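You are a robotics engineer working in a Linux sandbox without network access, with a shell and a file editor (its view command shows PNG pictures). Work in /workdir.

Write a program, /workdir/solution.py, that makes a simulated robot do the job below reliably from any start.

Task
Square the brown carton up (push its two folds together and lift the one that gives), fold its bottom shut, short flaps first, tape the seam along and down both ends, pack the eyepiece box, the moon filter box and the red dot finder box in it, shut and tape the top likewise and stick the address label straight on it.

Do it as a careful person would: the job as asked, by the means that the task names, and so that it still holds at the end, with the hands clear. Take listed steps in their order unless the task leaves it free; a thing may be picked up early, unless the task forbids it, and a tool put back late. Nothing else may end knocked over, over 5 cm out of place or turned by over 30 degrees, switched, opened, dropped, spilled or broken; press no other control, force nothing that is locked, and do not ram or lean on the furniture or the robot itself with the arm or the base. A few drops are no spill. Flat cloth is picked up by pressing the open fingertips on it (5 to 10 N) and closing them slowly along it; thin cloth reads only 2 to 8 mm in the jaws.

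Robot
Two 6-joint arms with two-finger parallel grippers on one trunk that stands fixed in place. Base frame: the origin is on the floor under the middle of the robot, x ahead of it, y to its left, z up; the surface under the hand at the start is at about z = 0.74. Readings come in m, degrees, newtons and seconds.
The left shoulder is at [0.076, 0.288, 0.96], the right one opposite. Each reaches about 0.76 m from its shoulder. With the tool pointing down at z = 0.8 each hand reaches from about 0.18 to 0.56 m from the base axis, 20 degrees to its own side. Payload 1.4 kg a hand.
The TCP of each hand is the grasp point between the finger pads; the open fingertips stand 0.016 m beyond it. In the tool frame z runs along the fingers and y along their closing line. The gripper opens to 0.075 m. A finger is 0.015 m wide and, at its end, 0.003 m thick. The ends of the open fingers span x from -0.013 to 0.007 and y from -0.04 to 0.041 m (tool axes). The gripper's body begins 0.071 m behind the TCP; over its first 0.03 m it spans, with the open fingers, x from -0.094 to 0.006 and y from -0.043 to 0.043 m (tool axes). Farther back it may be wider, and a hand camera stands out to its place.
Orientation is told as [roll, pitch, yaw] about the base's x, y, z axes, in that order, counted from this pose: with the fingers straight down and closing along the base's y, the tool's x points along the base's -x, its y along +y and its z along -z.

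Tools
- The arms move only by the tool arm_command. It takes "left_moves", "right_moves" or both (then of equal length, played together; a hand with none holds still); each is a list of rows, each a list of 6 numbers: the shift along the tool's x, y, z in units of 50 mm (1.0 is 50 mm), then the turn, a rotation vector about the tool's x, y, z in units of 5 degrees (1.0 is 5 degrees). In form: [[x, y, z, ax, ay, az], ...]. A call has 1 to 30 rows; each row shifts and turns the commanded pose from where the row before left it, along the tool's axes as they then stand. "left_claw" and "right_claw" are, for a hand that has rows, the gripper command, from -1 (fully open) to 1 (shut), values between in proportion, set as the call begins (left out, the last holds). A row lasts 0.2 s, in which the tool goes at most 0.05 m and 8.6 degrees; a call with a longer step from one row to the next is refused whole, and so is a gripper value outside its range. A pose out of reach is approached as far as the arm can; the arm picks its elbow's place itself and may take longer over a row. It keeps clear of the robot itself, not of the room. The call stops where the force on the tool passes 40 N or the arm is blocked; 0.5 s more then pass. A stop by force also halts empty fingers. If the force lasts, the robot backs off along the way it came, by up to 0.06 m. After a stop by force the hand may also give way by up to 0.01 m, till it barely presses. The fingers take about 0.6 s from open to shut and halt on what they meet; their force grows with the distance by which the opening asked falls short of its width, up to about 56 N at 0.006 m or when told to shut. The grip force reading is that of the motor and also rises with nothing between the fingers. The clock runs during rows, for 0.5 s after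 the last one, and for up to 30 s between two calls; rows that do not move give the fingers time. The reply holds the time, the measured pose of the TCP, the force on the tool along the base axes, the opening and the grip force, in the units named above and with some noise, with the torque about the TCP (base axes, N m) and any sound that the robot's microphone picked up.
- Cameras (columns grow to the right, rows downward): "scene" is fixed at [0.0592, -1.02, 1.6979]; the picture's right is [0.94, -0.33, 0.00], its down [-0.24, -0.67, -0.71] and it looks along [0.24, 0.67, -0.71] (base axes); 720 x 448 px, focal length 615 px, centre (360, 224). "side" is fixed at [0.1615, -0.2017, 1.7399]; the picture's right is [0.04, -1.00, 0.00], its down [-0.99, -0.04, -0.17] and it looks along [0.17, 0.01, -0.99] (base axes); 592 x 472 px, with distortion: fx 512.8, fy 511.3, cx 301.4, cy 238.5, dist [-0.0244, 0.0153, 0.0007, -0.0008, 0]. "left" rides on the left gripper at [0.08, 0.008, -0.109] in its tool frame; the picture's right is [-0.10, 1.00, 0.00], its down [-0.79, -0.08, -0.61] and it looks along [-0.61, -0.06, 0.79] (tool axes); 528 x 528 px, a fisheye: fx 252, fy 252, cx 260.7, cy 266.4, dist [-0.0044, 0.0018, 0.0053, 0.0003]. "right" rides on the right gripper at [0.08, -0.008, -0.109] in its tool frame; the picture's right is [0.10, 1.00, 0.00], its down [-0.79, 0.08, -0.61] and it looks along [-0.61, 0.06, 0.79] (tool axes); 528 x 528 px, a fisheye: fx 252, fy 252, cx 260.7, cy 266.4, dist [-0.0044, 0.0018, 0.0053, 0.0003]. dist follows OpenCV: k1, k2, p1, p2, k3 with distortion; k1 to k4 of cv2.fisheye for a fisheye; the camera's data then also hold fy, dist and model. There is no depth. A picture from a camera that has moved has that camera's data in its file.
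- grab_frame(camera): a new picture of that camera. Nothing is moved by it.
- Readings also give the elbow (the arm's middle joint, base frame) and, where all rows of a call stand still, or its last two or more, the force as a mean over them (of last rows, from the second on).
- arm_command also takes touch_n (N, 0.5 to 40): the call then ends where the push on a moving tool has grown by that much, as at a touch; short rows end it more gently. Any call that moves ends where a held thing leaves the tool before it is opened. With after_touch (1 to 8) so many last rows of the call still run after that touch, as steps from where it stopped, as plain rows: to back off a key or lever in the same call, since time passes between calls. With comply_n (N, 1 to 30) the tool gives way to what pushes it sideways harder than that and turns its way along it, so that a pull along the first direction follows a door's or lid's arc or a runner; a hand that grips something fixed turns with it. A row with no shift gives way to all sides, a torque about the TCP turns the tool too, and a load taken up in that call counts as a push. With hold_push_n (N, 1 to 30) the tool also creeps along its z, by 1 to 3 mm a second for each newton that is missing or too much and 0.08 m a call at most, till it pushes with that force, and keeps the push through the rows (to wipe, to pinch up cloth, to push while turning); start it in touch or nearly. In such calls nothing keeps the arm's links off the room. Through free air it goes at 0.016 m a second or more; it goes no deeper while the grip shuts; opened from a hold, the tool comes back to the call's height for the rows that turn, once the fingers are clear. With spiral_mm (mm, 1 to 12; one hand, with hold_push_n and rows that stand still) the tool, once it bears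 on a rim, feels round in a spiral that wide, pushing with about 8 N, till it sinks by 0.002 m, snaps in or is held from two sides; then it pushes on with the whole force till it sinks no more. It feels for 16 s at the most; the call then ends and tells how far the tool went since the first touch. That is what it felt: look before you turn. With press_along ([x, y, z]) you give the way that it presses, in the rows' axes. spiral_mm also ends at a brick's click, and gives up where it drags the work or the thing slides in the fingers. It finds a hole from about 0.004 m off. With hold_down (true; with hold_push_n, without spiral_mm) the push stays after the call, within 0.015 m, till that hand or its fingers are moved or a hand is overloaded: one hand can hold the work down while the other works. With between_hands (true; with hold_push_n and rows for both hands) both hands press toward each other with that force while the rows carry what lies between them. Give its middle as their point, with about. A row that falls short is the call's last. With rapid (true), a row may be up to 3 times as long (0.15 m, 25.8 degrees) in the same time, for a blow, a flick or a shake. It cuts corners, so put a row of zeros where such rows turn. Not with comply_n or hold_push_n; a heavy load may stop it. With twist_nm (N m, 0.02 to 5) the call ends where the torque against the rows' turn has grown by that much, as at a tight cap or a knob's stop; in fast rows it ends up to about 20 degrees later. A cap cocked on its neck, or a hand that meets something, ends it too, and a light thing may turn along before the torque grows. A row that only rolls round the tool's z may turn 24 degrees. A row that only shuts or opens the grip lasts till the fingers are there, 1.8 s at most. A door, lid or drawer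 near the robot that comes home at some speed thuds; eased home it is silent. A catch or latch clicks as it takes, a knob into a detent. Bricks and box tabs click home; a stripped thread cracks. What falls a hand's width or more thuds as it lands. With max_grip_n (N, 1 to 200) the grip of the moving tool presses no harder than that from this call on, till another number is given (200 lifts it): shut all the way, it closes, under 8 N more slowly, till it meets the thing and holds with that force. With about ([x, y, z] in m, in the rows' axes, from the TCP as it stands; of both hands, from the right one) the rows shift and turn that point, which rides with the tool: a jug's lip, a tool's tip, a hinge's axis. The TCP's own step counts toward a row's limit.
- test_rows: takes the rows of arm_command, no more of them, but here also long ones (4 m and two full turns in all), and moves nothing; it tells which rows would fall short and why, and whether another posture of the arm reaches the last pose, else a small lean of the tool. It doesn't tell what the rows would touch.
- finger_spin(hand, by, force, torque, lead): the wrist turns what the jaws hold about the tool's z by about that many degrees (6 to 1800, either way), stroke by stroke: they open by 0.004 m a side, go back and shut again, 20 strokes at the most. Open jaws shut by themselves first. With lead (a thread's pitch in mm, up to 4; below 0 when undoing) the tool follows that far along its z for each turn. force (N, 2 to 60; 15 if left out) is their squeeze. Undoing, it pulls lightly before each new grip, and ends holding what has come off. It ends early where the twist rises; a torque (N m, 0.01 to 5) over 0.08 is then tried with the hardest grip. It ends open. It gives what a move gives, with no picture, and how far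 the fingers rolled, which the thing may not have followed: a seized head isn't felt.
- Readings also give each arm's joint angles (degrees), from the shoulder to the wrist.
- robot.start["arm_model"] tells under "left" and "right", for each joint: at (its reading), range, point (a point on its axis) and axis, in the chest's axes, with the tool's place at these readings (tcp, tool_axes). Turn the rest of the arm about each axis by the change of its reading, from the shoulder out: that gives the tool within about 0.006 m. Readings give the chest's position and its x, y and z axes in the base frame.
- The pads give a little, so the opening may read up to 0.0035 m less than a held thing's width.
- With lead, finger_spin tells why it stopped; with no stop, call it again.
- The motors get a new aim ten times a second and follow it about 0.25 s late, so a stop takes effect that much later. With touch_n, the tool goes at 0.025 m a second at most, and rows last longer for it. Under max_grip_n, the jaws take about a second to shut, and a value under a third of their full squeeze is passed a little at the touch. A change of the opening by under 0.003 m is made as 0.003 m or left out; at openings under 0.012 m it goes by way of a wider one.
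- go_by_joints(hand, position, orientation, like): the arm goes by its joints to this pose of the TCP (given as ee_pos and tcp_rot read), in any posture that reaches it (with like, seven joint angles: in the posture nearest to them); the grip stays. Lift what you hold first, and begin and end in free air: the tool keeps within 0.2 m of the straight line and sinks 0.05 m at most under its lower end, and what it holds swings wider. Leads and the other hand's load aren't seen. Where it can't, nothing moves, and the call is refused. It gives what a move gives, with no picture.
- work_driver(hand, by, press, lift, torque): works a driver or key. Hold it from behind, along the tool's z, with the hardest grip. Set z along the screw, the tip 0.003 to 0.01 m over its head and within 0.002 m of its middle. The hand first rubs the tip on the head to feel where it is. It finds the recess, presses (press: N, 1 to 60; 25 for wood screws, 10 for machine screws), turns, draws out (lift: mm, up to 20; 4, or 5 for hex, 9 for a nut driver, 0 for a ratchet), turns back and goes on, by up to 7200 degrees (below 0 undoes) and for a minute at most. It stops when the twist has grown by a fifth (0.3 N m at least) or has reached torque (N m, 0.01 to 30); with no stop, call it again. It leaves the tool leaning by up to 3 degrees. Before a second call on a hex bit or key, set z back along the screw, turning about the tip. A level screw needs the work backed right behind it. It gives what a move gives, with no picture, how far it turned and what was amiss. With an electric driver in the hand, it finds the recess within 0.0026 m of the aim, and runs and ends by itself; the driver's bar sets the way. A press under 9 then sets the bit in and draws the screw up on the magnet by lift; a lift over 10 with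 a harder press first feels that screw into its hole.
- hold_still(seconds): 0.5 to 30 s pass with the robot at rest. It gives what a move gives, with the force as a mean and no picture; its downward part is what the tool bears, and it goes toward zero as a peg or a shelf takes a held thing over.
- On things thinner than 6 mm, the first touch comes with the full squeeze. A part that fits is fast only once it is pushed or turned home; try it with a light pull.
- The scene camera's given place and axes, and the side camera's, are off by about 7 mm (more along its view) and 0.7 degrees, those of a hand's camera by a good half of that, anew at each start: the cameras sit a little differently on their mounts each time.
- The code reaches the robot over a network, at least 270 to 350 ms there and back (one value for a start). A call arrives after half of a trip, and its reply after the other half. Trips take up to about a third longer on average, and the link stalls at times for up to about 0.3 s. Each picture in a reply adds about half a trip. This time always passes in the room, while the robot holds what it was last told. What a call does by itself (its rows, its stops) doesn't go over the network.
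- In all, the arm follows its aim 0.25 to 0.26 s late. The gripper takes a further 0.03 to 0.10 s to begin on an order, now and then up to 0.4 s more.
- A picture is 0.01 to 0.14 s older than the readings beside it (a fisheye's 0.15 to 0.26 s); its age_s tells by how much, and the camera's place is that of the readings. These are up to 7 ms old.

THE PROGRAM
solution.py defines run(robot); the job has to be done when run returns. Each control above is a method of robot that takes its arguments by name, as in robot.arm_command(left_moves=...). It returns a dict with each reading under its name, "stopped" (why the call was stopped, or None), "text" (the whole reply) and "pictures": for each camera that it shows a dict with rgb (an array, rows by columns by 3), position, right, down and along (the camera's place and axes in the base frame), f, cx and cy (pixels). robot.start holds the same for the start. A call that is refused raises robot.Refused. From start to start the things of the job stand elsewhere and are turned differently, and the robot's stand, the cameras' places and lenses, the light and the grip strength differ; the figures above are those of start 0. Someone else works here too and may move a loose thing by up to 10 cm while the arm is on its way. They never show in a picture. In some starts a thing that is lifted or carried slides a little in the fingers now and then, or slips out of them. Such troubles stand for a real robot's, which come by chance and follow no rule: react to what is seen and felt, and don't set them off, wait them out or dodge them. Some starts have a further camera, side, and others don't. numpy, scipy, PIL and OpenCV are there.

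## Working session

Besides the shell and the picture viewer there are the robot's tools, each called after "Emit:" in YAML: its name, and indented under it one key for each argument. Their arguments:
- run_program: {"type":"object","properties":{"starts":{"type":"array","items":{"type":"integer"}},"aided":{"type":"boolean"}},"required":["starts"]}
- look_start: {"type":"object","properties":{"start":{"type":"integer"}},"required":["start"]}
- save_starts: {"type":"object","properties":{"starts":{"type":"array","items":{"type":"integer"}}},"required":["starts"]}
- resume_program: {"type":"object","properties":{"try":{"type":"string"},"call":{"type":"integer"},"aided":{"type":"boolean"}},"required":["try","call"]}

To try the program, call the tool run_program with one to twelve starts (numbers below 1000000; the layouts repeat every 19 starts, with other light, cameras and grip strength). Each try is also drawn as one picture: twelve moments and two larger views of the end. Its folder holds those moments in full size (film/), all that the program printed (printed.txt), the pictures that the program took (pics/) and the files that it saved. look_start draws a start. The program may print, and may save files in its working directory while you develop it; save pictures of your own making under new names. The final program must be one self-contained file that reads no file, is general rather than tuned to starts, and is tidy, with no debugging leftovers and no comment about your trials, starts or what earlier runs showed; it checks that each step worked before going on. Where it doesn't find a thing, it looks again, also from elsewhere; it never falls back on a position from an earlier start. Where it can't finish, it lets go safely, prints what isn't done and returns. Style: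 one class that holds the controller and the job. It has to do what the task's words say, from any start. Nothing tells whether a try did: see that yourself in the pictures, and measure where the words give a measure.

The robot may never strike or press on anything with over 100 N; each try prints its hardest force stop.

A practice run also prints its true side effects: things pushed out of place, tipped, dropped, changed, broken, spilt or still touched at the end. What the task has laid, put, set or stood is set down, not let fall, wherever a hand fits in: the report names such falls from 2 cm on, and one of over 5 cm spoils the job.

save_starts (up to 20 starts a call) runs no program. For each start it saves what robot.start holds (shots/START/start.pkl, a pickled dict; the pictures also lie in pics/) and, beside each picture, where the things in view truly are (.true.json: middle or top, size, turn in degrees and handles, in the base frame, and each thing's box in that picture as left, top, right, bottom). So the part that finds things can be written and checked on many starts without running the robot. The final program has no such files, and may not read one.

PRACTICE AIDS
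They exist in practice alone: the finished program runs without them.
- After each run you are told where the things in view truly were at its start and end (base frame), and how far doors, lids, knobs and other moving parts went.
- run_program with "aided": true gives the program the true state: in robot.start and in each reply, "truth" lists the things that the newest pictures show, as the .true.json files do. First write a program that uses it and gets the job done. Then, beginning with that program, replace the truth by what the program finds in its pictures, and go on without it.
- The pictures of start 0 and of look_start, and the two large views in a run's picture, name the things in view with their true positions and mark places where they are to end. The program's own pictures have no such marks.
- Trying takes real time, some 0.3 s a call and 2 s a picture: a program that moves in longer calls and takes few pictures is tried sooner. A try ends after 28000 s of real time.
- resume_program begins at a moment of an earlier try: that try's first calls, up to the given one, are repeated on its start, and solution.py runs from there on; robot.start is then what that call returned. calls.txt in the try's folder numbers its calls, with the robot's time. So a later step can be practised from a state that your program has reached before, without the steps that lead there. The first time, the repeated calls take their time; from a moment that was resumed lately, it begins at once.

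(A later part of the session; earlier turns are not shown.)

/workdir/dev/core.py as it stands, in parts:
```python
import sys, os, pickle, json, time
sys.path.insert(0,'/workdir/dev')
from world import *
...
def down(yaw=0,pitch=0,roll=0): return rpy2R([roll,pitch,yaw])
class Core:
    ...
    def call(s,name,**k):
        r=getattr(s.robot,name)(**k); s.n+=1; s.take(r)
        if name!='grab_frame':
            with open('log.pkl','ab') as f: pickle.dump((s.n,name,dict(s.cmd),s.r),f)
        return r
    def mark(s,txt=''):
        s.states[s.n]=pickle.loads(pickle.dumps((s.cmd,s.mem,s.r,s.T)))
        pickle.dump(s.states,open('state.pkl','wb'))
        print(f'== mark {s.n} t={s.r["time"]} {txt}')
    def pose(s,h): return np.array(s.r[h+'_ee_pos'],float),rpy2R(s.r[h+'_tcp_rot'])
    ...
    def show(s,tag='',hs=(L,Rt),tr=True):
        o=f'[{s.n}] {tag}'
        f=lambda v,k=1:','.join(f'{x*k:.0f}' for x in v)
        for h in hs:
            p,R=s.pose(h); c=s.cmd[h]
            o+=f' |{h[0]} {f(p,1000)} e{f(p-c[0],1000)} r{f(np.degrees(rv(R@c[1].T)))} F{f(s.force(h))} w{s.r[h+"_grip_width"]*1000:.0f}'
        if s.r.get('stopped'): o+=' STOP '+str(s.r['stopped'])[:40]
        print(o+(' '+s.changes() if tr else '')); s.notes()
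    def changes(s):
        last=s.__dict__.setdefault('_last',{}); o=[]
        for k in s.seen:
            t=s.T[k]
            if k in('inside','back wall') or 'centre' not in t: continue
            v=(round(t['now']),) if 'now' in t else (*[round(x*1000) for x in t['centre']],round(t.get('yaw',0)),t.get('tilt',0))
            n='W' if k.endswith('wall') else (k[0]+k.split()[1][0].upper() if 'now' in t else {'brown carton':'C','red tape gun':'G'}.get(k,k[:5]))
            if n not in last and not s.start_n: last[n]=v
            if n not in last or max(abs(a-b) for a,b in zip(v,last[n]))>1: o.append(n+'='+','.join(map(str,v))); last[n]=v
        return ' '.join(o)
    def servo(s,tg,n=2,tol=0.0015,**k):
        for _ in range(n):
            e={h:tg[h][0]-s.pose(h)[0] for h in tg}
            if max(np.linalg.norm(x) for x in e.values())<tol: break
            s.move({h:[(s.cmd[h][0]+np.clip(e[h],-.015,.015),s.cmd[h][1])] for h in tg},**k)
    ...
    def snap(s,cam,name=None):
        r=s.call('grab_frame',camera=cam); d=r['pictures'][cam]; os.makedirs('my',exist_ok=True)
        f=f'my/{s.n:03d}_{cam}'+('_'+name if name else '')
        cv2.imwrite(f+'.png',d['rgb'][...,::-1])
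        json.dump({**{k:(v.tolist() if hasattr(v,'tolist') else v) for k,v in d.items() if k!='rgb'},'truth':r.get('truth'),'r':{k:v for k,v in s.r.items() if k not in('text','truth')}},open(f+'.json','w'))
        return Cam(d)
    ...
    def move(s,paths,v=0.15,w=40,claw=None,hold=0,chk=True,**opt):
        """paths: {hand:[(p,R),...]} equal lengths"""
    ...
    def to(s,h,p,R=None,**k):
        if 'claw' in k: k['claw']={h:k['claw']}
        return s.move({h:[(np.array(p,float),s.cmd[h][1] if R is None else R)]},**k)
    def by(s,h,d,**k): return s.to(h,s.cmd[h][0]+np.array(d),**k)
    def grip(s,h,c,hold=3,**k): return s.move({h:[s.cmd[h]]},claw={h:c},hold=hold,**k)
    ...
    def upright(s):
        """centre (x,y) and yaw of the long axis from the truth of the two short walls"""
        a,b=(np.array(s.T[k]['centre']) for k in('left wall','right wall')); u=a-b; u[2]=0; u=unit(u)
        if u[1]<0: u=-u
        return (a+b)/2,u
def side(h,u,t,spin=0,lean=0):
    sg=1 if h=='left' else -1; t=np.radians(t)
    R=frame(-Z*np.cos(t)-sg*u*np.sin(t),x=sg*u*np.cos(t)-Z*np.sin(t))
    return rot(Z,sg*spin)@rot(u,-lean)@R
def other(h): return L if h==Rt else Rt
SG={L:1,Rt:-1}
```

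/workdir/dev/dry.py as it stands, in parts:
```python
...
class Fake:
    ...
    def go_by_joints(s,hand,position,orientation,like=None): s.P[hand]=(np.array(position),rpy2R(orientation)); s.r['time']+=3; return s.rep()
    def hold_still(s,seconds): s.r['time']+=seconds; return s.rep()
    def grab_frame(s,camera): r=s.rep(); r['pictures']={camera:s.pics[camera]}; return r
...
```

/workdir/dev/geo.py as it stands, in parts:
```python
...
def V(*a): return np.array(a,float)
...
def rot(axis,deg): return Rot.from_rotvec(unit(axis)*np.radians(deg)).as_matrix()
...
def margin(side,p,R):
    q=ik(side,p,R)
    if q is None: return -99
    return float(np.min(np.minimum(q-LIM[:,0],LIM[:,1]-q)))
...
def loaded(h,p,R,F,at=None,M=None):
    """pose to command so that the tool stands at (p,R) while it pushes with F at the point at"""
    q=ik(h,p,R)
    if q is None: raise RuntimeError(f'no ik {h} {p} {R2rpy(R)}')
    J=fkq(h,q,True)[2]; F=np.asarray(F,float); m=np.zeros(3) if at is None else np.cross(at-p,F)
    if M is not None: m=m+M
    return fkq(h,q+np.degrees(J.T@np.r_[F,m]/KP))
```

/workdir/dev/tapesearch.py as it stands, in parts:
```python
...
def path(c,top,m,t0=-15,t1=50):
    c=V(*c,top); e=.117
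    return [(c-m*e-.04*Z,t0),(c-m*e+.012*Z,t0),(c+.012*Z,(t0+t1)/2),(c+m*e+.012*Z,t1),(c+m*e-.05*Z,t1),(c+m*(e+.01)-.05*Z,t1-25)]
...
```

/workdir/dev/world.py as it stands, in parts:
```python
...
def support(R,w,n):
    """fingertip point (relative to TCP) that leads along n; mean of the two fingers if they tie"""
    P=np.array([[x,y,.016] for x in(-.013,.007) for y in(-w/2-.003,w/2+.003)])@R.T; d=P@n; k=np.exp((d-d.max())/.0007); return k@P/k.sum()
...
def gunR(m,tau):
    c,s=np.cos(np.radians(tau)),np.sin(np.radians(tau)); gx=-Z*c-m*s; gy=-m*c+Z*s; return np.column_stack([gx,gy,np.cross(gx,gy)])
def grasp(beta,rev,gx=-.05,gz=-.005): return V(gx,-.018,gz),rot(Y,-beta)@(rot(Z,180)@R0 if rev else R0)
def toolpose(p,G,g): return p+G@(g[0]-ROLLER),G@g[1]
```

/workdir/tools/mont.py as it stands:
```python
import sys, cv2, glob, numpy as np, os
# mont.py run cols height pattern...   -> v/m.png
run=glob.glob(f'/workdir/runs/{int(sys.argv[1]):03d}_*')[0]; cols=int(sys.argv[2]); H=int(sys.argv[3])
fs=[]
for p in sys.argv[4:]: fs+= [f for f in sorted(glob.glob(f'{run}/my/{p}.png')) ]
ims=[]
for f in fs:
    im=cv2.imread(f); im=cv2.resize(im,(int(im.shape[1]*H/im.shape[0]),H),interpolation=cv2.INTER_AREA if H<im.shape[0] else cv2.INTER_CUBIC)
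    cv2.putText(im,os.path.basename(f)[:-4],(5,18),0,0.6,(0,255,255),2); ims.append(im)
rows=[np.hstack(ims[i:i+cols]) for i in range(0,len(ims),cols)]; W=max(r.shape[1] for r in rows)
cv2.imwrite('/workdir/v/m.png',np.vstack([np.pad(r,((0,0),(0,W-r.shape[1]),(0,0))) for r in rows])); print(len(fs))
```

```bash
cd /workdir
cat > solution.py <<'E'
import sys; sys.path.insert(0,'/workdir/dev')
from core import *
def run(robot):
    s=Core(robot); s.changes()
    c,u=s.upright(); n=np.cross(u,Z); f=V(*s.T['back wall']['centre'][:2],0); c=f-.0767*n
    def short(h,c,u,far,lat,lean,first=False):
        n=np.cross(u,Z); o=other(h); sg=SG[h]
        Ro=side(o,u,50); Rh=side(h,u,50,0,lean); pin=c+far*.0767*n-sg*.035*u+.972*Z; hinge=c+sg*.105*u+.913*Z
        def geo(th,off=0):
            t=np.radians(th); d=Z*np.cos(t)-sg*u*np.sin(t); nn=-sg*u*np.cos(t)-Z*np.sin(t)
            return hinge+.062*d-(.0035+off)*nn+far*lat*n*np.interp(th,[40,110],[1,.4]),nn
        def at(th,F=0,off=0,b=0):
            q,nn=geo(th,off); p,R=loaded(h,q-support(Rh,0,nn),Rh,F*nn,q); return p+b,R
        if not first:
            s.move({o:[(pin+.05*Z,Ro)],h:[(at(0,0,.025)[0]+.04*Z,Rh)]},claw={o:-.3,h:1})
            s.move({o:[(pin,Ro)],h:[at(0,0,.025)]},v=.06); s.servo({o:(pin,Ro)}); s.show('at')
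            s.grip(o,1,hold=5,max_grip_n=25); s.show('pinch'); s.mark()
        b=np.zeros(3)
        for th in(8,16,24,34,46,60,74,88,100,110,118):
            s.move({h:[at(th,min(7,th*.45),0,b)]},v=.05,hold=1); q,nn=geo(th); p,R=s.pose(h); m=p+support(R,0,nn); b=np.clip(b+.7*(q-m),-.03,.03)
            l=m-hinge; s.show(f'th{th}: {np.degrees(np.arctan2(-sg*l@u,l[2])):.0f} r{np.hypot(l@u,l[2])*1000:.0f} d{76-far*l@n*1000:.0f}',(h,))
            if not s.dry and abs(s.T['left wall']['now']-90)>20: return False
        s.snap(h); s.snap('scene')
        s.move({h:[at(t) for t in(90,70,50)]},v=.08,hold=1); s.show('back')
        s.to(h,at(30,0,.02)[0]+.04*Z); s.grip(o,-.3); s.by(o,.06*Z); s.show('free'); s.snap(h); s.mark(); return True
    if not short(L,c,u,1,.061,22,True): return
    if not s.dry: c,u=s.upright(); c[2]=0
    short(Rt,c,u,-1,.02,0)
E
python3 dev/dry.py 31 91
```

```text
resume 031_start4 91
dry ok, t= 231.8
```

Emit:
resume_program:
  try: "031_start4"
  call: 91
  aided: true

```text
start 4: the program ran to its end; ended at 240 s after 39 calls; force stops 0; side effects: none; picture: runs/032_start4/film.png
truly, at the start (base frame, m): brown carton middle [0.44, -0.12, 0.742], turned -90.0 degrees; eyepiece box middle [0.439, 0.325, 0.771], turned -99.0 degrees; brown carton inside top [0.395, -0.12, 0.818], turned -90.0 degrees; moon filter box middle [0.428, 0.256, 0.761], turned -99.0 degrees; red dot finder box middle [0.417, 0.187, 0.769], turned -99.0 degrees; address label middle [0.564, 0.16, 0.815], turned -90.0 degrees; brown carton left bottom flap middle [0.355, -0.09, 0.748], turned to 0.0 degrees (shut 90.0, open 0.0); brown carton front bottom flap middle [0.351, -0.12, 0.742], turned to 0.0 degrees (shut 90.0, open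 0.0); goods board middle [0.428, 0.256, 0.744], turned -99.0 degrees; brown carton left wall middle [0.44, -0.09, 0.748], turned to 2.0 degrees (shut 90.0, open 0.0); brown carton back bottom flap middle [0.351, -0.27, 0.751], turned to 0.0 degrees (shut 90.0, open 0.0); brown carton right bottom flap middle [0.355, -0.3, 0.744], turned to -0.0 degrees (shut 90.0, open 0.0); brown carton back wall middle [0.44, -0.27, 0.751], turned to 178.0 degrees (shut 90.0, open 0.0); brown carton left top flap middle [0.525, -0.09, 0.748], turned to 0.0 degrees (shut 90.0, open 0.0); brown carton front top flap middle [0.529, -0.12, 0.742], turned to 0.0 degrees (shut 90.0, open 0.0); brown carton right wall middle [0.44, -0.3, 0.744], turned to 2.0 degrees (shut 90.0, open 0.0)
truly, at the end (base frame, m): brown carton middle [0.311, -0.102, 0.866], turned -95.0 degrees; eyepiece box middle [0.439, 0.325, 0.771], turned -99.0 degrees; brown carton inside top [0.387, -0.109, 0.911], turned -95.0 degrees; moon filter box middle [0.428, 0.256, 0.761], turned -99.0 degrees; red dot finder box middle [0.417, 0.187, 0.769], turned -99.0 degrees; address label middle [0.564, 0.16, 0.815], turned -90.0 degrees; brown carton front bottom flap middle [0.311, -0.103, 0.955], turned to 0.6 degrees (shut 90.0, open 0.0); brown carton right bottom flap middle [0.382, -0.184, 0.929], turned to 66.3 degrees (shut 90.0, open 0.0); brown carton left bottom flap middle [0.392, -0.04, 0.929], turned to 65.9 degrees (shut 90.0, open 0.0); brown carton right wall middle [0.378, -0.219, 0.866], turned to 87.4 degrees (shut 90.0, open 0.0); brown carton back bottom flap middle [0.464, -0.122, 0.955], turned to -1.5 degrees (shut 90.0, open 0.0); brown carton left wall middle [0.396, -0.006, 0.866],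 turned to 87.4 degrees (shut 90.0, open 0.0); brown carton back wall middle [0.463, -0.122, 0.866], turned to 92.6 degrees (shut 90.0, open 0.0); brown carton right top flap middle [0.378, -0.219, 0.782], turned to -0.0 degrees (shut 90.0, open 0.0); brown carton front top flap middle [0.311, -0.102, 0.778], turned to -0.0 degrees (shut 90.0, open 0.0); brown carton left top flap middle [0.396, -0.007, 0.782], turned to 1.2 degrees (shut 90.0, open 0.0)
truly, parts that move: brown carton left bottom flap turns from 90 (shut) to 0 (open) degrees: 0 at the start, 0 to 117 on the way, 65.9 at the end; brown carton front bottom flap turns from 90 (shut) to 0 (open) degrees: 0 at the start, -5.7 to 0.7 on the way, 0.6 at the end; brown carton left wall turns from 90 (shut) to 0 (open) degrees: 2 at the start, 2 to 93.5 on the way, 87.4 at the end; brown carton back bottom flap turns from 90 (shut) to 0 (open) degrees: 0 at the start, -2.3 to 2.4 on the way, -1.5 at the end; brown carton right bottom flap turns from 90 (shut) to 0 (open) degrees: -0 at the start, -0 to 120.8 on the way, 66.3 at the end; brown carton back wall turns from 90 (shut) to 0 (open) degrees: 178 at the start, 86.5 to 178 on the way, 92.6 at the end; brown carton left top flap turns from 90 (shut) to 0 (open) degrees: 0 at the start, 0 to 1.3 on the way, 1.2 at the end; brown carton front top flap turns from 90 (shut) to 0 (open) degrees: 0 at the start, -2.3 to 1 on the way, -0 at the end

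[95] th34: 23 r46 d12 |l 459,-33,957 e22,27,2 r3,-3,5 F0,6,2 w0 C=309,-98,866,-98,90
[96] th46: 36 r50 d12 |l 455,-49,961 e33,33,3 r3,-4,6 F0,8,2 w0 lB=30 fB=-4
[97] th60: 46 r40 d13 |l 450,-57,957 e44,33,16 r3,-6,7 F4,8,5 w0 C=306,-102,866,-97,90 lB=41 fB=-6
[98] th74: 63 r43 d15 |l 446,-67,949 e58,31,25 r2,-9,8 F5,9,6 w0 C=300,-116,866,-97,90 bB=0 lB=58 W=85 fB=-3 bT=-2
[99] th88: 64 r44 d19 |l 441,-67,948 e74,23,44 r-1,-14,9 F6,7,7 w0 C=298,-116,866,-97,90 bT=-4
[100] th100: 103 r83 d77 |l 380,-99,910 e18,-17,31 r-4,-6,-0 F1,0,2 w0 lB=106 W=87 fT=0 bT=-2
[101] th110: 109 r75 d75 |l 385,-90,904 e3,-26,28 r-6,-4,-2 F-3,-1,2 w0 C=300,-111,867,-98,90 lB=110
[102] th118: 116 r68 d67 |l 394,-82,899 e-7,-29,25 r-6,-2,-4 F-3,-4,2 w0 C=308,-104,868,-99,89 lB=116 bB=2 fB=-1
[105] back |l 438,-73,959 e-3,-3,-11 r1,1,-0 F-2,2,-0 w0 |r 450,-173,969 e0,2,2 r0,-0,0 F-1,0,0 w3 C=307,-107,867,-98,89 lB=69
[108] free |l 458,-27,1009 e-0,-2,-10 r1,1,0 F-0,0,-0 w0 |r 449,-173,1028 e-0,2,2 r0,0,0 F-4,1,-2 w49 lB=66
== mark 109 t=205.8 
[111] at |l 313,-77,972 e1,0,-0 r0,-0,-0 F1,-1,0 w49 |r 343,-272,978 e1,0,2 r-0,0,-0 F0,-0,1 w0 
[112] pinch |l 313,-77,972 e1,-0,-0 r0,-0,-0 F1,-0,0 w3 |r 343,-272,978 e0,0,2 r-0,0,-0 F0,0,1 w0 C=309,-107,867,-96,90 fB=1 W=89
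== mark 112 t=215.0 
[113] th8: 9 r65 d57 |r 348,-234,977 e2,-5,-2 r-1,0,-0 F0,-1,-0 w0 rB=5
[114] th16: 15 r62 d56 |r 349,-228,973 e3,-11,-4 r-2,0,-1 F0,-3,1 w0 rB=8 W=92
[115] th24: 19 r59 d57 |r 350,-225,969 e4,-12,-3 r-2,-0,-1 F1,-5,1 w0 rB=12 bB=0
[116] th34: 26 r54 d58 |r 352,-220,963 e6,-16,-2 r-3,-0,-1 F1,-7,1 w0 rB=18
[117] th46: 41 r49 d59 |r 355,-202,962 e8,-22,-8 r-5,-0,-3 F1,-8,2 w0 C=311,-104,866,-95,90 rB=33 W=94 bB=-2
[118] th60: 54 r47 d59 |r 357,-193,957 e9,-24,-3 r-5,-1,-3 F0,-9,6 w0 rB=44
[119] th74: 64 r51 d63 |r 361,-185,952 e11,-26,6 r-5,-2,-4 F1,-11,9 w0 C=316,-100,866,-94,90 rB=53 fT=-2
[120] th88: 84 r65 d64 |r 365,-166,936 e13,-13,10 r-2,-3,-2 F-2,-5,6 w0 C=316,-98,866,-93,90 rB=86 W=92 bT=2
[121] th100: 95 r73 d60 |r 362,-158,923 e9,2,13 r1,-3,-0 F-1,0,4 w0 rB=99
[122] th110: 105 r70 d63 |r 365,-164,911 e8,10,13 r2,-2,0 F0,2,4 w0 C=314,-100,866,-94,90 rB=112 fT=0
[123] th118: 115 r64 d67 |r 367,-174,902 e8,11,12 r3,-2,1 F1,3,3 w0 C=311,-102,866,-95,90 rB=121 W=87 bT=0
[126] back |l 314,-73,971 e1,4,-1 r1,-0,1 F1,1,2 w3 |r 355,-186,963 e-1,0,-8 r-1,1,-0 F2,0,-0 w0 rB=66
[129] free |l 314,-75,1024 e2,2,-8 r1,0,0 F-1,1,-1 w48 |r 348,-233,1017 e-0,0,-2 r-1,0,-0 F-2,0,-2 w0 
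== mark 130 t=239.4
```

```bash
cd /workdir
cat > solution.py <<'E'
import sys; sys.path.insert(0,'/workdir/dev')
from core import *
def run(robot):
    s=Core(robot); s.changes()
    c,u=s.upright(); c[2]=0; n=np.cross(u,Z)
    R={h:side(h,u,28) for h in SG}
    def at(h,th,r=.055,F=0):
        sg=SG[h]; t=np.radians(th); d=Z*np.cos(t)-sg*u*np.sin(t); nn=-sg*u*np.cos(t)-Z*np.sin(t)
        q=c+sg*.105*u+.913*Z+r*d-.0035*nn; return loaded(h,q-support(R[h],0,nn),R[h],F*nn,q)
    def both(*a,**k): s.move({h:[at(h,*x) for x in a] for h in SG},**k)
    s.move({h:[(s.cmd[h][0]+V(0,0,1.03-s.cmd[h][0][2]),s.cmd[h][1]),(at(h,60)[0]+.05*Z,R[h])] for h in SG},claw={L:1,Rt:1})
    both((60,),(90,.055,2),(110,.055,3),v=.06,hold=2); s.show('110')
    both((90,),(55,),v=.06,hold=2); s.show('rel')
    both((90,.055,2),(110,.055,3),(120,.055,3),v=.06,hold=2); s.show('120'); s.call('hold_still',seconds=20); s.show('held')
    both((90,),(55,),v=.06,hold=2); s.show('rel')
    both((90,.055,2),(110,.055,3),(125,.055,3),(135,.055,4),v=.06,hold=2); s.show('135')
    both((145,.055,4),v=.06,hold=2); s.show('145'); s.snap('scene')
    both((120,),(90,),(55,),v=.06,hold=2); s.show('rel'); s.call('hold_still',seconds=10); s.show('wait'); s.mark()
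E
python3 dev/dry.py 32 130
```

```text
resume 032_start4 130
dry ok, t= 291.6
   !! 131 arms 5
   !! 132 arms -3
   !! 133 arms -2
   !! 135 arms -3
   !! 136 arms -2
   !! 139 arms -3
```

```bash
cd /workdir; sed -i 's/side(h,u,28)/side(h,u,35)/' solution.py; python3 dev/dry.py 32 130
```

```text
resume 032_start4 130
dry ok, t= 291.0
```

Emit:
resume_program:
  try: "032_start4"
  call: 130
  aided: true

```text
start 4: the program ran to its end; ended at 294 s after 11 calls; force stops 0; side effects: none; picture: runs/033_start4/film.png
truly, at the start (base frame, m): brown carton middle [0.44, -0.12, 0.742], turned -90.0 degrees; eyepiece box middle [0.439, 0.325, 0.771], turned -99.0 degrees; brown carton inside top [0.395, -0.12, 0.818], turned -90.0 degrees; moon filter box middle [0.428, 0.256, 0.761], turned -99.0 degrees; red dot finder box middle [0.417, 0.187, 0.769], turned -99.0 degrees; address label middle [0.564, 0.16, 0.815], turned -90.0 degrees; brown carton left bottom flap middle [0.355, -0.09, 0.748], turned to 0.0 degrees (shut 90.0, open 0.0); brown carton front bottom flap middle [0.351, -0.12, 0.742], turned to 0.0 degrees (shut 90.0, open 0.0); goods board middle [0.428, 0.256, 0.744], turned -99.0 degrees; brown carton left wall middle [0.44, -0.09, 0.748], turned to 2.0 degrees (shut 90.0, open 0.0); brown carton back bottom flap middle [0.351, -0.27, 0.751], turned to 0.0 degrees (shut 90.0, open 0.0); brown carton right bottom flap middle [0.355, -0.3, 0.744], turned to -0.0 degrees (shut 90.0, open 0.0); brown carton back wall middle [0.44, -0.27, 0.751], turned to 178.0 degrees (shut 90.0, open 0.0); brown carton left top flap middle [0.525, -0.09, 0.748], turned to 0.0 degrees (shut 90.0, open 0.0); brown carton front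 top flap middle [0.529, -0.12, 0.742], turned to 0.0 degrees (shut 90.0, open 0.0); brown carton right wall middle [0.44, -0.3, 0.744], turned to 2.0 degrees (shut 90.0, open 0.0)
truly, at the end (base frame, m): brown carton middle [0.311, -0.101, 0.866], turned -95.0 degrees; eyepiece box middle [0.439, 0.325, 0.771], turned -99.0 degrees; brown carton inside top [0.388, -0.107, 0.911], turned -95.0 degrees; moon filter box middle [0.428, 0.256, 0.761], turned -99.0 degrees; red dot finder box middle [0.417, 0.187, 0.769], turned -99.0 degrees; address label middle [0.564, 0.16, 0.815], turned -90.0 degrees; brown carton left bottom flap middle [0.392, -0.042, 0.915], turned to 87.6 degrees (shut 90.0, open 0.0); brown carton right bottom flap middle [0.383, -0.18, 0.918], turned to 82.8 degrees (shut 90.0, open 0.0); brown carton left wall middle [0.397, -0.004, 0.866], turned to 87.4 degrees (shut 90.0, open 0.0); brown carton right wall middle [0.378, -0.217, 0.866], turned to 87.4 degrees (shut 90.0, open 0.0); brown carton front bottom flap middle [0.311, -0.101, 0.955], turned to 0.3 degrees (shut 90.0, open 0.0); brown carton back bottom flap middle [0.465, -0.12, 0.955], turned to -1.4 degrees (shut 90.0, open 0.0); brown carton back wall middle [0.464, -0.12, 0.866], turned to 92.6 degrees (shut 90.0, open 0.0); brown carton left top flap middle [0.397, -0.005, 0.782], turned to 1.1 degrees (shut 90.0, open 0.0); brown carton right top flap middle [0.378, -0.217, 0.782], turned to -0.0 degrees (shut 90.0, open 0.0); brown carton front top flap middle [0.311, -0.101, 0.778], turned to 0.1 degrees (shut 90.0, open 0.0)
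truly, parts that move: brown carton left bottom flap turns from 90 (shut) to 0 (open) degrees: 0 at the start, 0 to 146.3 on the way, 87.6 at the end; brown carton front bottom flap turns from 90 (shut) to 0 (open) degrees: 0 at the start, -5.7 to 0.7 on the way, 0.3 at the end; brown carton left wall turns from 90 (shut) to 0 (open) degrees: 2 at the start, 2 to 93.5 on the way, 87.4 at the end; brown carton back bottom flap turns from 90 (shut) to 0 (open) degrees: 0 at the start, -2.3 to 2.4 on the way, -1.4 at the end; brown carton right bottom flap turns from 90 (shut) to 0 (open) degrees: -0 at the start, -0 to 146.5 on the way, 82.8 at the end; brown carton back wall turns from 90 (shut) to 0 (open) degrees: 178 at the start, 86.5 to 178 on the way, 92.6 at the end; brown carton left top flap turns from 90 (shut) to 0 (open) degrees: 0 at the start, 0 to 1.2 on the way, 1.1 at the end; brown carton front top flap turns from 90 (shut) to 0 (open) degrees: 0 at the start, -2.3 to 0.4 on the way, 0.1 at the end
[132] 110 |l 392,-54,917 e4,-9,18 r-3,-2,-0 F1,-1,3 w0 |r 384,-172,916 e7,4,11 r2,-2,0 F0,1,3 w0 lB=110 rB=108 bT=1
[133] rel |l 391,-42,950 e-2,-2,-9 r1,0,0 F-1,-0,-0 w0 |r 379,-185,950 e-2,1,-8 r-0,1,-0 F-0,0,-1 w0 lB=70 rB=67
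[134] 120 |l 395,-52,910 e7,-13,20 r-4,-2,-1 F0,-2,3 w0 |r 383,-175,908 e7,6,11 r2,-2,0 F0,1,3 w0 lB=118 rB=117
[135] held |l 393,-51,908 e6,-13,18 r-4,-2,-1 F-0,-1,3 w0 |r 382,-175,907 e6,6,10 r2,-2,0 F0,1,3 w0 lB=120
[136] rel |l 391,-41,947 e-2,-2,-12 r1,1,0 F-0,-0,-1 w0 |r 380,-185,951 e-1,1,-8 r-0,2,-1 F-0,-0,-2 w0 lB=74 rB=70
[137] 135 |l 388,-42,888 e1,-19,12 r-4,-1,-1 F0,-3,2 w0 |r 380,-185,893 e7,10,10 r3,-2,0 F0,2,3 w0 rB=136 lB=142
[138] 145 |l 390,-38,884 e1,-23,14 r-4,-2,-2 F1,-4,4 w0 |r 381,-192,886 e7,11,9 r3,-2,0 F1,2,4 w0 rB=146 lB=146
[140] rel |l 389,-40,946 e-4,-0,-12 r1,1,-0 F0,-1,-1 w0 |r 379,-186,952 e-2,0,-7 r-0,2,-0 F1,0,-1 w0 lB=88 rB=83
[141] wait |l 390,-40,948 e-3,-0,-11 r1,1,-0 F-0,-0,-1 w0 |r 379,-186,953 e-2,0,-6 r-0,1,-0 F0,0,-1 w0 
== mark 141 t=294.0
```

```bash
cd /workdir
cat > dev/steps.py <<'E'
from core import *
def gun_pick(s,c,G,g):
    p,R=c+G@g[0],G@g[1]
    s.to(Rt,p+0.09*Z,R,claw=-0.35,w=42); s.to(Rt,p+0.012*Z,v=0.1); s.servo({Rt:(p,R)},n=2,v=0.04); s.grip(Rt,1,hold=3,max_grip_n=200)
def get_gun(s,c,G):
    s.mem['ignore']=('handle','roll','nose','roller')
    g=grasp(0,0,-.085)
    s.to(Rt,V(.38,-.40,.98),down(0,-10)); gun_pick(s,c,G,g)
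    s.by(Rt,0.05*Z,v=0.06,hold=2)
    piv=c+G@V(.036,.01,0); G1=rot(Z,50); c=piv+G1@G.T@(c-piv); G=G1
    s.to(Rt,c+G@g[0]+0.05*Z,G@g[1]); s.to(Rt,c+G@g[0]+0.003*Z,v=0.04); s.grip(Rt,-0.35); s.by(Rt,0.09*Z); s.show('staged',(Rt,))
    if not s.dry: t=s.T['red tape gun']; c=V(*t['centre']); G=rot(Z,t['yaw'])
    g=grasp(10,1); s.to(Rt,s.cmd[Rt][0]+0.02*Z,down(-40)); gun_pick(s,c,G,g)
    s.by(Rt,0.12*Z,v=0.06,hold=2)
E
cat > solution.py <<'E'
import sys; sys.path.insert(0,'/workdir/dev')
from steps import *
def run(robot):
    s=Core(robot); s.changes()
    c,u=s.upright(); c[2]=0; n=np.cross(u,Z)
    R={L:side(L,u,52,0,18),Rt:side(Rt,u,52,0,-18)}
    def geo(h,th,off=0):
        e=-SG[h]*n; t=np.radians(th); d=Z*np.cos(t)-e*np.sin(t); nn=-e*np.cos(t)-Z*np.sin(t)
        return c+.075*e+.917*Z+.060*d-(.0035+off)*nn+SG[h]*.006*u,nn
    def at(h,th,F=0,off=0,b=0):
        q,nn=geo(h,th,off); p,R_=loaded(h,q-support(R[h],0,nn),R[h],F*nn,q); return p+b,R_
    s.move({h:[(s.cmd[h][0]+V(0,0,1.03-s.cmd[h][0][2]),side(h,u,50)),(at(h,0,0,.02)[0]+.05*Z,R[h])] for h in SG})
    s.move({h:[at(h,0,0,.02)] for h in SG},v=.06); s.show('at'); s.mark()
    b={h:np.zeros(3) for h in SG}
    for th in(6,14,24,34,46,58,70,82,90):
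        s.move({h:[at(h,th,np.interp(th,[0,20,55,80],[0,8,9,5]),0,b[h])] for h in SG},v=.05,hold=1); o=''
        for h in SG:
            q,nn=geo(h,th); p,R_=s.pose(h); m=p+support(R_,0,nn); b[h]=np.clip(b[h]+.6*(q-m),-.025,.025)
        s.show(f'th{th}')
    s.snap('scene'); s.snap(L)
    s.move({h:[at(h,t) for t in(70,50,30)] for h in SG},v=.08,hold=1); s.show('back')
    s.move({h:[(at(h,30)[0]+.05*Z+.06*SG[h]*u,side(h,u,50))] for h in SG}); s.snap(L); s.snap('scene'); s.mark()
E
python3 dev/dry.py 33 141
```

```text
resume 033_start4 141
RuntimeError: unreachable right row 7/8 [ 0.492 -0.134  1.041] [ 27.823 -48.542  63.323] q=None
 [' "/workdir/solution.py", line 12, in run', '"/workdir/dev/core.py", line 84, in move']
```

```bash
cd /workdir; cat > /tmp/a.py <<'E'
import sys; sys.path.insert(0,'/workdir/dev')
from core import *
for c,psi in(((.387,-.11),85),((.387,-.11),75),((.36,-.11),85),((.42,-.11),85),((.42,-.11),75),((.42,-.15),75)):
    u=rot(Z,psi)@X; n=np.cross(u,Z); c=V(*c,0); print(c,psi)
    for t,sp,ln in((52,0,-18),(52,0,-10),(60,0,-18),(60,0,-10),(52,0,0),(52,12,0),(60,12,0),(45,0,-10)):
        print('  ',(t,sp,ln),[round(margin(Rt,c+b*n+z*Z,side(Rt,u,t,sp,ln))) for b,z in((.1,1.01),(.1,.98),(.03,.96))],end='')
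    print()
E
python3 /tmp/a.py
```

```text
[ 0.387 -0.11   0.   ] 85
   (52, 0, -18) [-10, 1, 23]   (52, 0, -10) [8, 16, 33]   (60, 0, -18) [4, 12, 27]   (60, 0, -10) [17, 24, 29]   (52, 0, 0) [24, 31, 40]   (52, 12, 0) [43, 44, 46]   (60, 12, 0) [37, 37, 39]   (45, 0, -10) [-1, 9, 27]
[ 0.387 -0.11   0.   ] 75
   (52, 0, -18) [14, 21, 36]   (52, 0, -10) [25, 32, 39]   (60, 0, -18) [27, 28, 29]   (60, 0, -10) [31, 31, 33]   (52, 0, 0) [38, 42, 44]   (52, 12, 0) [49, 49, 53]   (60, 12, 0) [43, 43, 47]   (45, 0, -10) [16, 23, 39]
[ 0.36 -0.11  0.  ] 85
   (52, 0, -18) [1, 9, 27]   (52, 0, -10) [14, 21, 36]   (60, 0, -18) [11, 18, 27]   (60, 0, -10) [22, 28, 29]   (52, 0, 0) [29, 35, 40]   (52, 12, 0) [45, 45, 47]   (60, 12, 0) [38, 38, 40]   (45, 0, -10) [7, 15, 30]
[ 0.42 -0.11  0.  ] 85
   (52, 0, -18) [-99, -99, 17]   (52, 0, -10) [-99, 6, 28]   (60, 0, -18) [-99, -1, 26]   (60, 0, -10) [8, 16, 29]   (52, 0, 0) [18, 25, 39]   (52, 12, 0) [38, 44, 45]   (60, 12, 0) [37, 37, 38]   (45, 0, -10) [-99, -99, 22]
[ 0.42 -0.11  0.  ] 75
   (52, 0, -18) [3, 13, 35]   (52, 0, -10) [19, 26, 39]   (60, 0, -18) [21, 28, 29]   (60, 0, -10) [31, 31, 32]   (52, 0, 0) [33, 40, 44]   (52, 12, 0) [49, 49, 52]   (60, 12, 0) [43, 43, 46]   (45, 0, -10) [7, 16, 35]
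[ 0.42 -0.15  0.  ] 75
   (52, 0, -18) [-7, 4, 26]   (52, 0, -10) [11, 19, 37]   (60, 0, -18) [9, 17, 27]   (60, 0, -10) [22, 29, 30]   (52, 0, 0) [27, 34, 41]   (52, 12, 0) [45, 46, 48]   (60, 12, 0) [39, 39, 41]   (45, 0, -10) [1, 11, 30]
```

```bash
cd /workdir; sed -i 's/Rt:side(Rt,u,52,0,-18)/Rt:side(Rt,u,58,0,-8)/; s/at(h,0,0,.02)\[0\]+.05\*Z/at(h,0,0,.02)[0]+.04*Z/' solution.py; python3 dev/dry.py 33 141
```

```text
resume 033_start4 141
dry ok, t= 315.0
```

Emit:
resume_program:
  try: "033_start4"
  call: 141
  aided: true

```text
start 4: the program ran to its end; ended at 318 s after 17 calls; force stops 0; side effects: none; picture: runs/034_start4/film.png
truly, at the start (base frame, m): brown carton middle [0.44, -0.12, 0.742], turned -90.0 degrees; eyepiece box middle [0.439, 0.325, 0.771], turned -99.0 degrees; brown carton inside top [0.395, -0.12, 0.818], turned -90.0 degrees; moon filter box middle [0.428, 0.256, 0.761], turned -99.0 degrees; red dot finder box middle [0.417, 0.187, 0.769], turned -99.0 degrees; address label middle [0.564, 0.16, 0.815], turned -90.0 degrees; brown carton left bottom flap middle [0.355, -0.09, 0.748], turned to 0.0 degrees (shut 90.0, open 0.0); brown carton front bottom flap middle [0.351, -0.12, 0.742], turned to 0.0 degrees (shut 90.0, open 0.0); goods board middle [0.428, 0.256, 0.744], turned -99.0 degrees; brown carton left wall middle [0.44, -0.09, 0.748], turned to 2.0 degrees (shut 90.0, open 0.0); brown carton back bottom flap middle [0.351, -0.27, 0.751], turned to 0.0 degrees (shut 90.0, open 0.0); brown carton right bottom flap middle [0.355, -0.3, 0.744], turned to -0.0 degrees (shut 90.0, open 0.0); brown carton back wall middle [0.44, -0.27, 0.751], turned to 178.0 degrees (shut 90.0, open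 0.0); brown carton left top flap middle [0.525, -0.09, 0.748], turned to 0.0 degrees (shut 90.0, open 0.0); brown carton front top flap middle [0.529, -0.12, 0.742], turned to 0.0 degrees (shut 90.0, open 0.0); brown carton right wall middle [0.44, -0.3, 0.744], turned to 2.0 degrees (shut 90.0, open 0.0)
truly, at the end (base frame, m): brown carton middle [0.307, -0.098, 0.866], turned -100.0 degrees; eyepiece box middle [0.439, 0.325, 0.771], turned -99.0 degrees; brown carton inside top [0.382, -0.112, 0.911], turned -100.0 degrees; moon filter box middle [0.428, 0.256, 0.761], turned -99.0 degrees; red dot finder box middle [0.417, 0.187, 0.769], turned -99.0 degrees; address label middle [0.564, 0.16, 0.815], turned -90.0 degrees; brown carton back bottom flap middle [0.432, -0.119, 0.944], turned to 44.4 degrees (shut 90.0, open 0.0); brown carton front bottom flap middle [0.335, -0.103, 0.943], turned to 47.5 degrees (shut 90.0, open 0.0); brown carton right bottom flap middle [0.37, -0.179, 0.915], turned to 87.2 degrees (shut 90.0, open 0.0); brown carton left bottom flap middle [0.395, -0.044, 0.915], turned to 87.0 degrees (shut 90.0, open 0.0); brown carton back wall middle [0.458, -0.124, 0.866], turned to 89.5 degrees (shut 90.0, open 0.0); brown carton right wall middle [0.363, -0.216, 0.866], turned to 90.5 degrees (shut 90.0, open 0.0); brown carton left wall middle [0.402, -0.006, 0.866], turned to 90.5 degrees (shut 90.0, open 0.0); brown carton back top flap middle [0.458, -0.124, 0.778], turned to 0.1 degrees (shut 90.0, open 0.0); brown carton right top flap middle [0.363, -0.216, 0.782], turned to -0.0 degrees (shut 90.0, open 0.0); brown carton left top flap middle [0.402, -0.007, 0.782], turned to 1.1 degrees (shut 90.0, open 0.0)
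truly, parts that move: brown carton left bottom flap turns from 90 (shut) to 0 (open) degrees: 0 at the start, 0 to 146.3 on the way, 87 at the end; brown carton front bottom flap turns from 90 (shut) to 0 (open) degrees: 0 at the start, 0 to 88.6 on the way, 47.5 at the end; brown carton left wall turns from 90 (shut) to 0 (open) degrees: 2 at the start, 2 to 91.3 on the way, 90.5 at the end; brown carton back bottom flap turns from 90 (shut) to 0 (open) degrees: 0 at the start, -1.5 to 86.3 on the way, 44.4 at the end; brown carton right bottom flap turns from 90 (shut) to 0 (open) degrees: -0 at the start, -0 to 146.5 on the way, 87.2 at the end; brown carton back wall turns from 90 (shut) to 0 (open) degrees: 178 at the start, 88.7 to 178 on the way, 89.5 at the end; brown carton left top flap turns from 90 (shut) to 0 (open) degrees: 0 at the start, 0 to 1.1 on the way, 1.1 at the end; brown carton front top flap turns from 90 (shut) to 0 (open) degrees: 0 at the start, -0.9 to 4.9 on the way, 1.7 at the end
[143] at |l 281,-87,996 e-2,-0,6 r-1,-1,-0 F0,0,1 w0 |r 491,-137,983 e2,-1,-7 r-1,1,-0 F4,-1,0 w0 
== mark 143 t=298.2 
[144] th6 |l 308,-87,990 e-14,0,-5 r1,2,-1 F-2,-0,2 w0 |r 460,-134,984 e10,-4,-5 r-0,-2,-0 F4,-1,1 w0 C=309,-100,866,-97,90 bB=6 fB=4 lB=84 W=89
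[145] th14 |l 318,-87,989 e-30,-3,-6 r0,5,-3 F-6,3,1 w0 |r 452,-135,984 e26,-7,-4 r-0,-6,-1 F6,-2,0 w0 C=310,-99,866,-101,90 bB=10 fB=11 W=91
[146] th24 |l 328,-89,986 e-36,-10,2 r-1,5,-5 F-8,2,2 w0 |r 447,-136,982 e41,-9,1 r0,-11,-1 F7,-2,1 w0 bB=15 fB=23
[147] th34 |l 334,-90,983 e-34,-13,15 r-3,4,-5 F-8,5,6 w0 |r 440,-135,980 e44,-9,6 r1,-12,-1 F8,-2,3 w0 bB=24 fB=27
[148] th46 |l 351,-91,968 e-19,-17,22 r-4,1,-4 F-4,1,5 w0 |r 424,-130,972 e38,-4,10 r1,-11,-1 F6,-3,5 w0 C=306,-98,866,-101,90 bB=40 fB=57 lB=87 rB=88 fT=3 bT=-1
[149] th58 |l 357,-90,958 e-6,-17,28 r-5,-2,-2 F-2,1,5 w0 |r 415,-129,966 e31,-0,15 r2,-9,-0 F4,-2,6 w0 C=303,-97,866,-101,90 bB=51 fB=69 fT=5
[150] th70 |l 360,-96,954 e1,-15,27 r-5,-3,-1 F-3,1,3 w0 |r 416,-127,962 e23,1,18 r3,-7,-0 F4,-2,6 w0 bB=55 fB=75
[151] th82 |l 361,-100,950 e0,-15,28 r-4,-3,-1 F-2,0,4 w0 |r 417,-125,956 e24,2,23 r3,-6,-0 F4,-2,6 w0 bB=60 fB=78 lB=89
[152] th90 |l 370,-99,940 e7,-16,32 r-5,-4,-1 F-0,0,4 w0 |r 406,-123,940 e20,7,22 r4,-6,0 F2,-1,6 w0 bB=83 fB=89 rB=90
[155] back |l 336,-94,982 e3,-3,-3 r-0,-0,-1 F1,-1,0 w0 |r 436,-130,985 e-3,1,1 r-0,0,-0 F-3,0,-1 w0 C=307,-98,866,-100,90 fB=48 bB=44 lB=87 rB=87 fT=2
== mark 158 t=317.2
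```

```bash
cd /workdir; python3 tools/mont.py 34 2 448 '*'
```

```text
4
```

View /workdir/v/m.png

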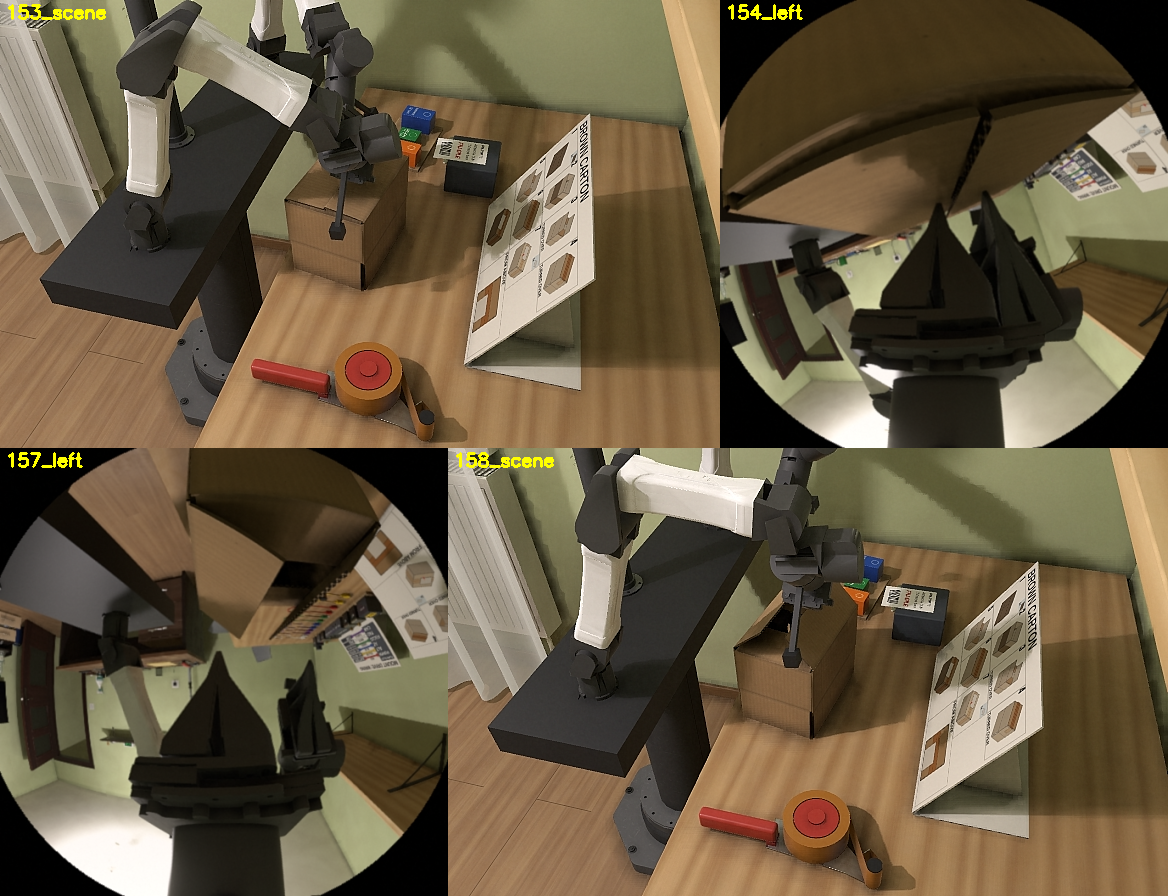

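```bash
cd /workdir
cat >> dev/steps.py <<'E'
GG=grasp(10,1)
def gunpose(p,m,tau,F=(0,0,0)):
    G=gunR(m,tau); tp,R=toolpose(p,G,GG); com=p+G@(V(.03,0,0)-ROLLER); W=V(0,0,4.5)
    return loaded(Rt,tp,R,V(*F)+W,M=np.cross(p-tp,F)+np.cross(com-tp,W))
def roller(s):
    tp,R=s.pose(Rt); G=R@GG[1].T; return tp-G@(GG[0]-ROLLER),G
E
cat > solution.py <<'E'
import sys; sys.path.insert(0,'/workdir/dev')
from steps import *
def run(robot):
    s=Core(robot); s.changes()
    c,u=s.upright(); c[2]=0; n=np.cross(u,Z)
    s.to(Rt,V(.38,-.33,1.03),side(Rt,u,30))
    get_gun(s,V(.46,-.439,.769),np.eye(3))
    s.move({Rt:[gunpose(c-.19*u+.90*Z,u,-10)]},hold=1); s.mark()
    R=side(L,u,50); q=c+.06*u+.9205*Z; sp=support(R,0,-Z)
    s.to(L,q-sp+.08*Z,R,claw=-.8); s.show('above',(L,))
    for z,F in((.04,4),(.015,10),(0,14),(0,18)):
        s.move({L:[loaded(L,q-sp+z*Z,R,-F*Z,q+z*Z)]},v=.04,hold=1); s.show('hold',(L,))
    s.snap(L); s.mark()
    def go(a,z,tau,F=(0,0,0),tag='',**k):
        s.move({Rt:[gunpose(c+a*u+z*Z,u,tau,F)]},hold=2,**k); r,G=roller(s); r=r-c
        s.show(f'{tag} roller {V(r@u,r@n,r[2])*1000//1} tau {np.degrees(np.arcsin(-G[:,0]@u)):.0f}',(Rt,))
    go(-.14,.87,-10,v=.06); s.snap('scene'); s.mark()
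    go(-.1205,.87,-10,4*u,'press',v=.03); s.snap('scene')
    go(-.1205,.89,-10,4*u+2*Z,'up',v=.03); go(-.1205,.915,-10,4*u+2*Z,'up',v=.03); s.snap('scene'); s.mark()
    go(-.117,.929,-5,4*u-2*Z,'edge',v=.03); go(-.105,.9325,0,2*u-5*Z,'top',v=.03); go(-.07,.9325,0,2*u-5*Z,'top',v=.03); s.snap('scene'); s.mark()
E
python3 dev/dry.py 34 158
```

```text
resume 034_start4 158
RuntimeError: unreachable right row 4/5 [ 0.38 -0.33  1.03] [ -0.    -30.     79.479] q=[-13.402  12.216  79.643  89.804  60.042 -93.326]
 ['e "/workdir/solution.py", line 6, in run', ' "/workdir/dev/core.py", line 116, in to', '"/workdir/dev/core.py", line 84, in move']
```

```bash
cd /workdir; sed -i 's/s.to(Rt,V(.38,-.33,1.03),side(Rt,u,30))/s.to(Rt,V(.42,-.30,1.0),side(Rt,u,35,20))/' solution.py; python3 dev/dry.py 34 158
```

```text
resume 034_start4 158
dry ok, t= 383.9
```

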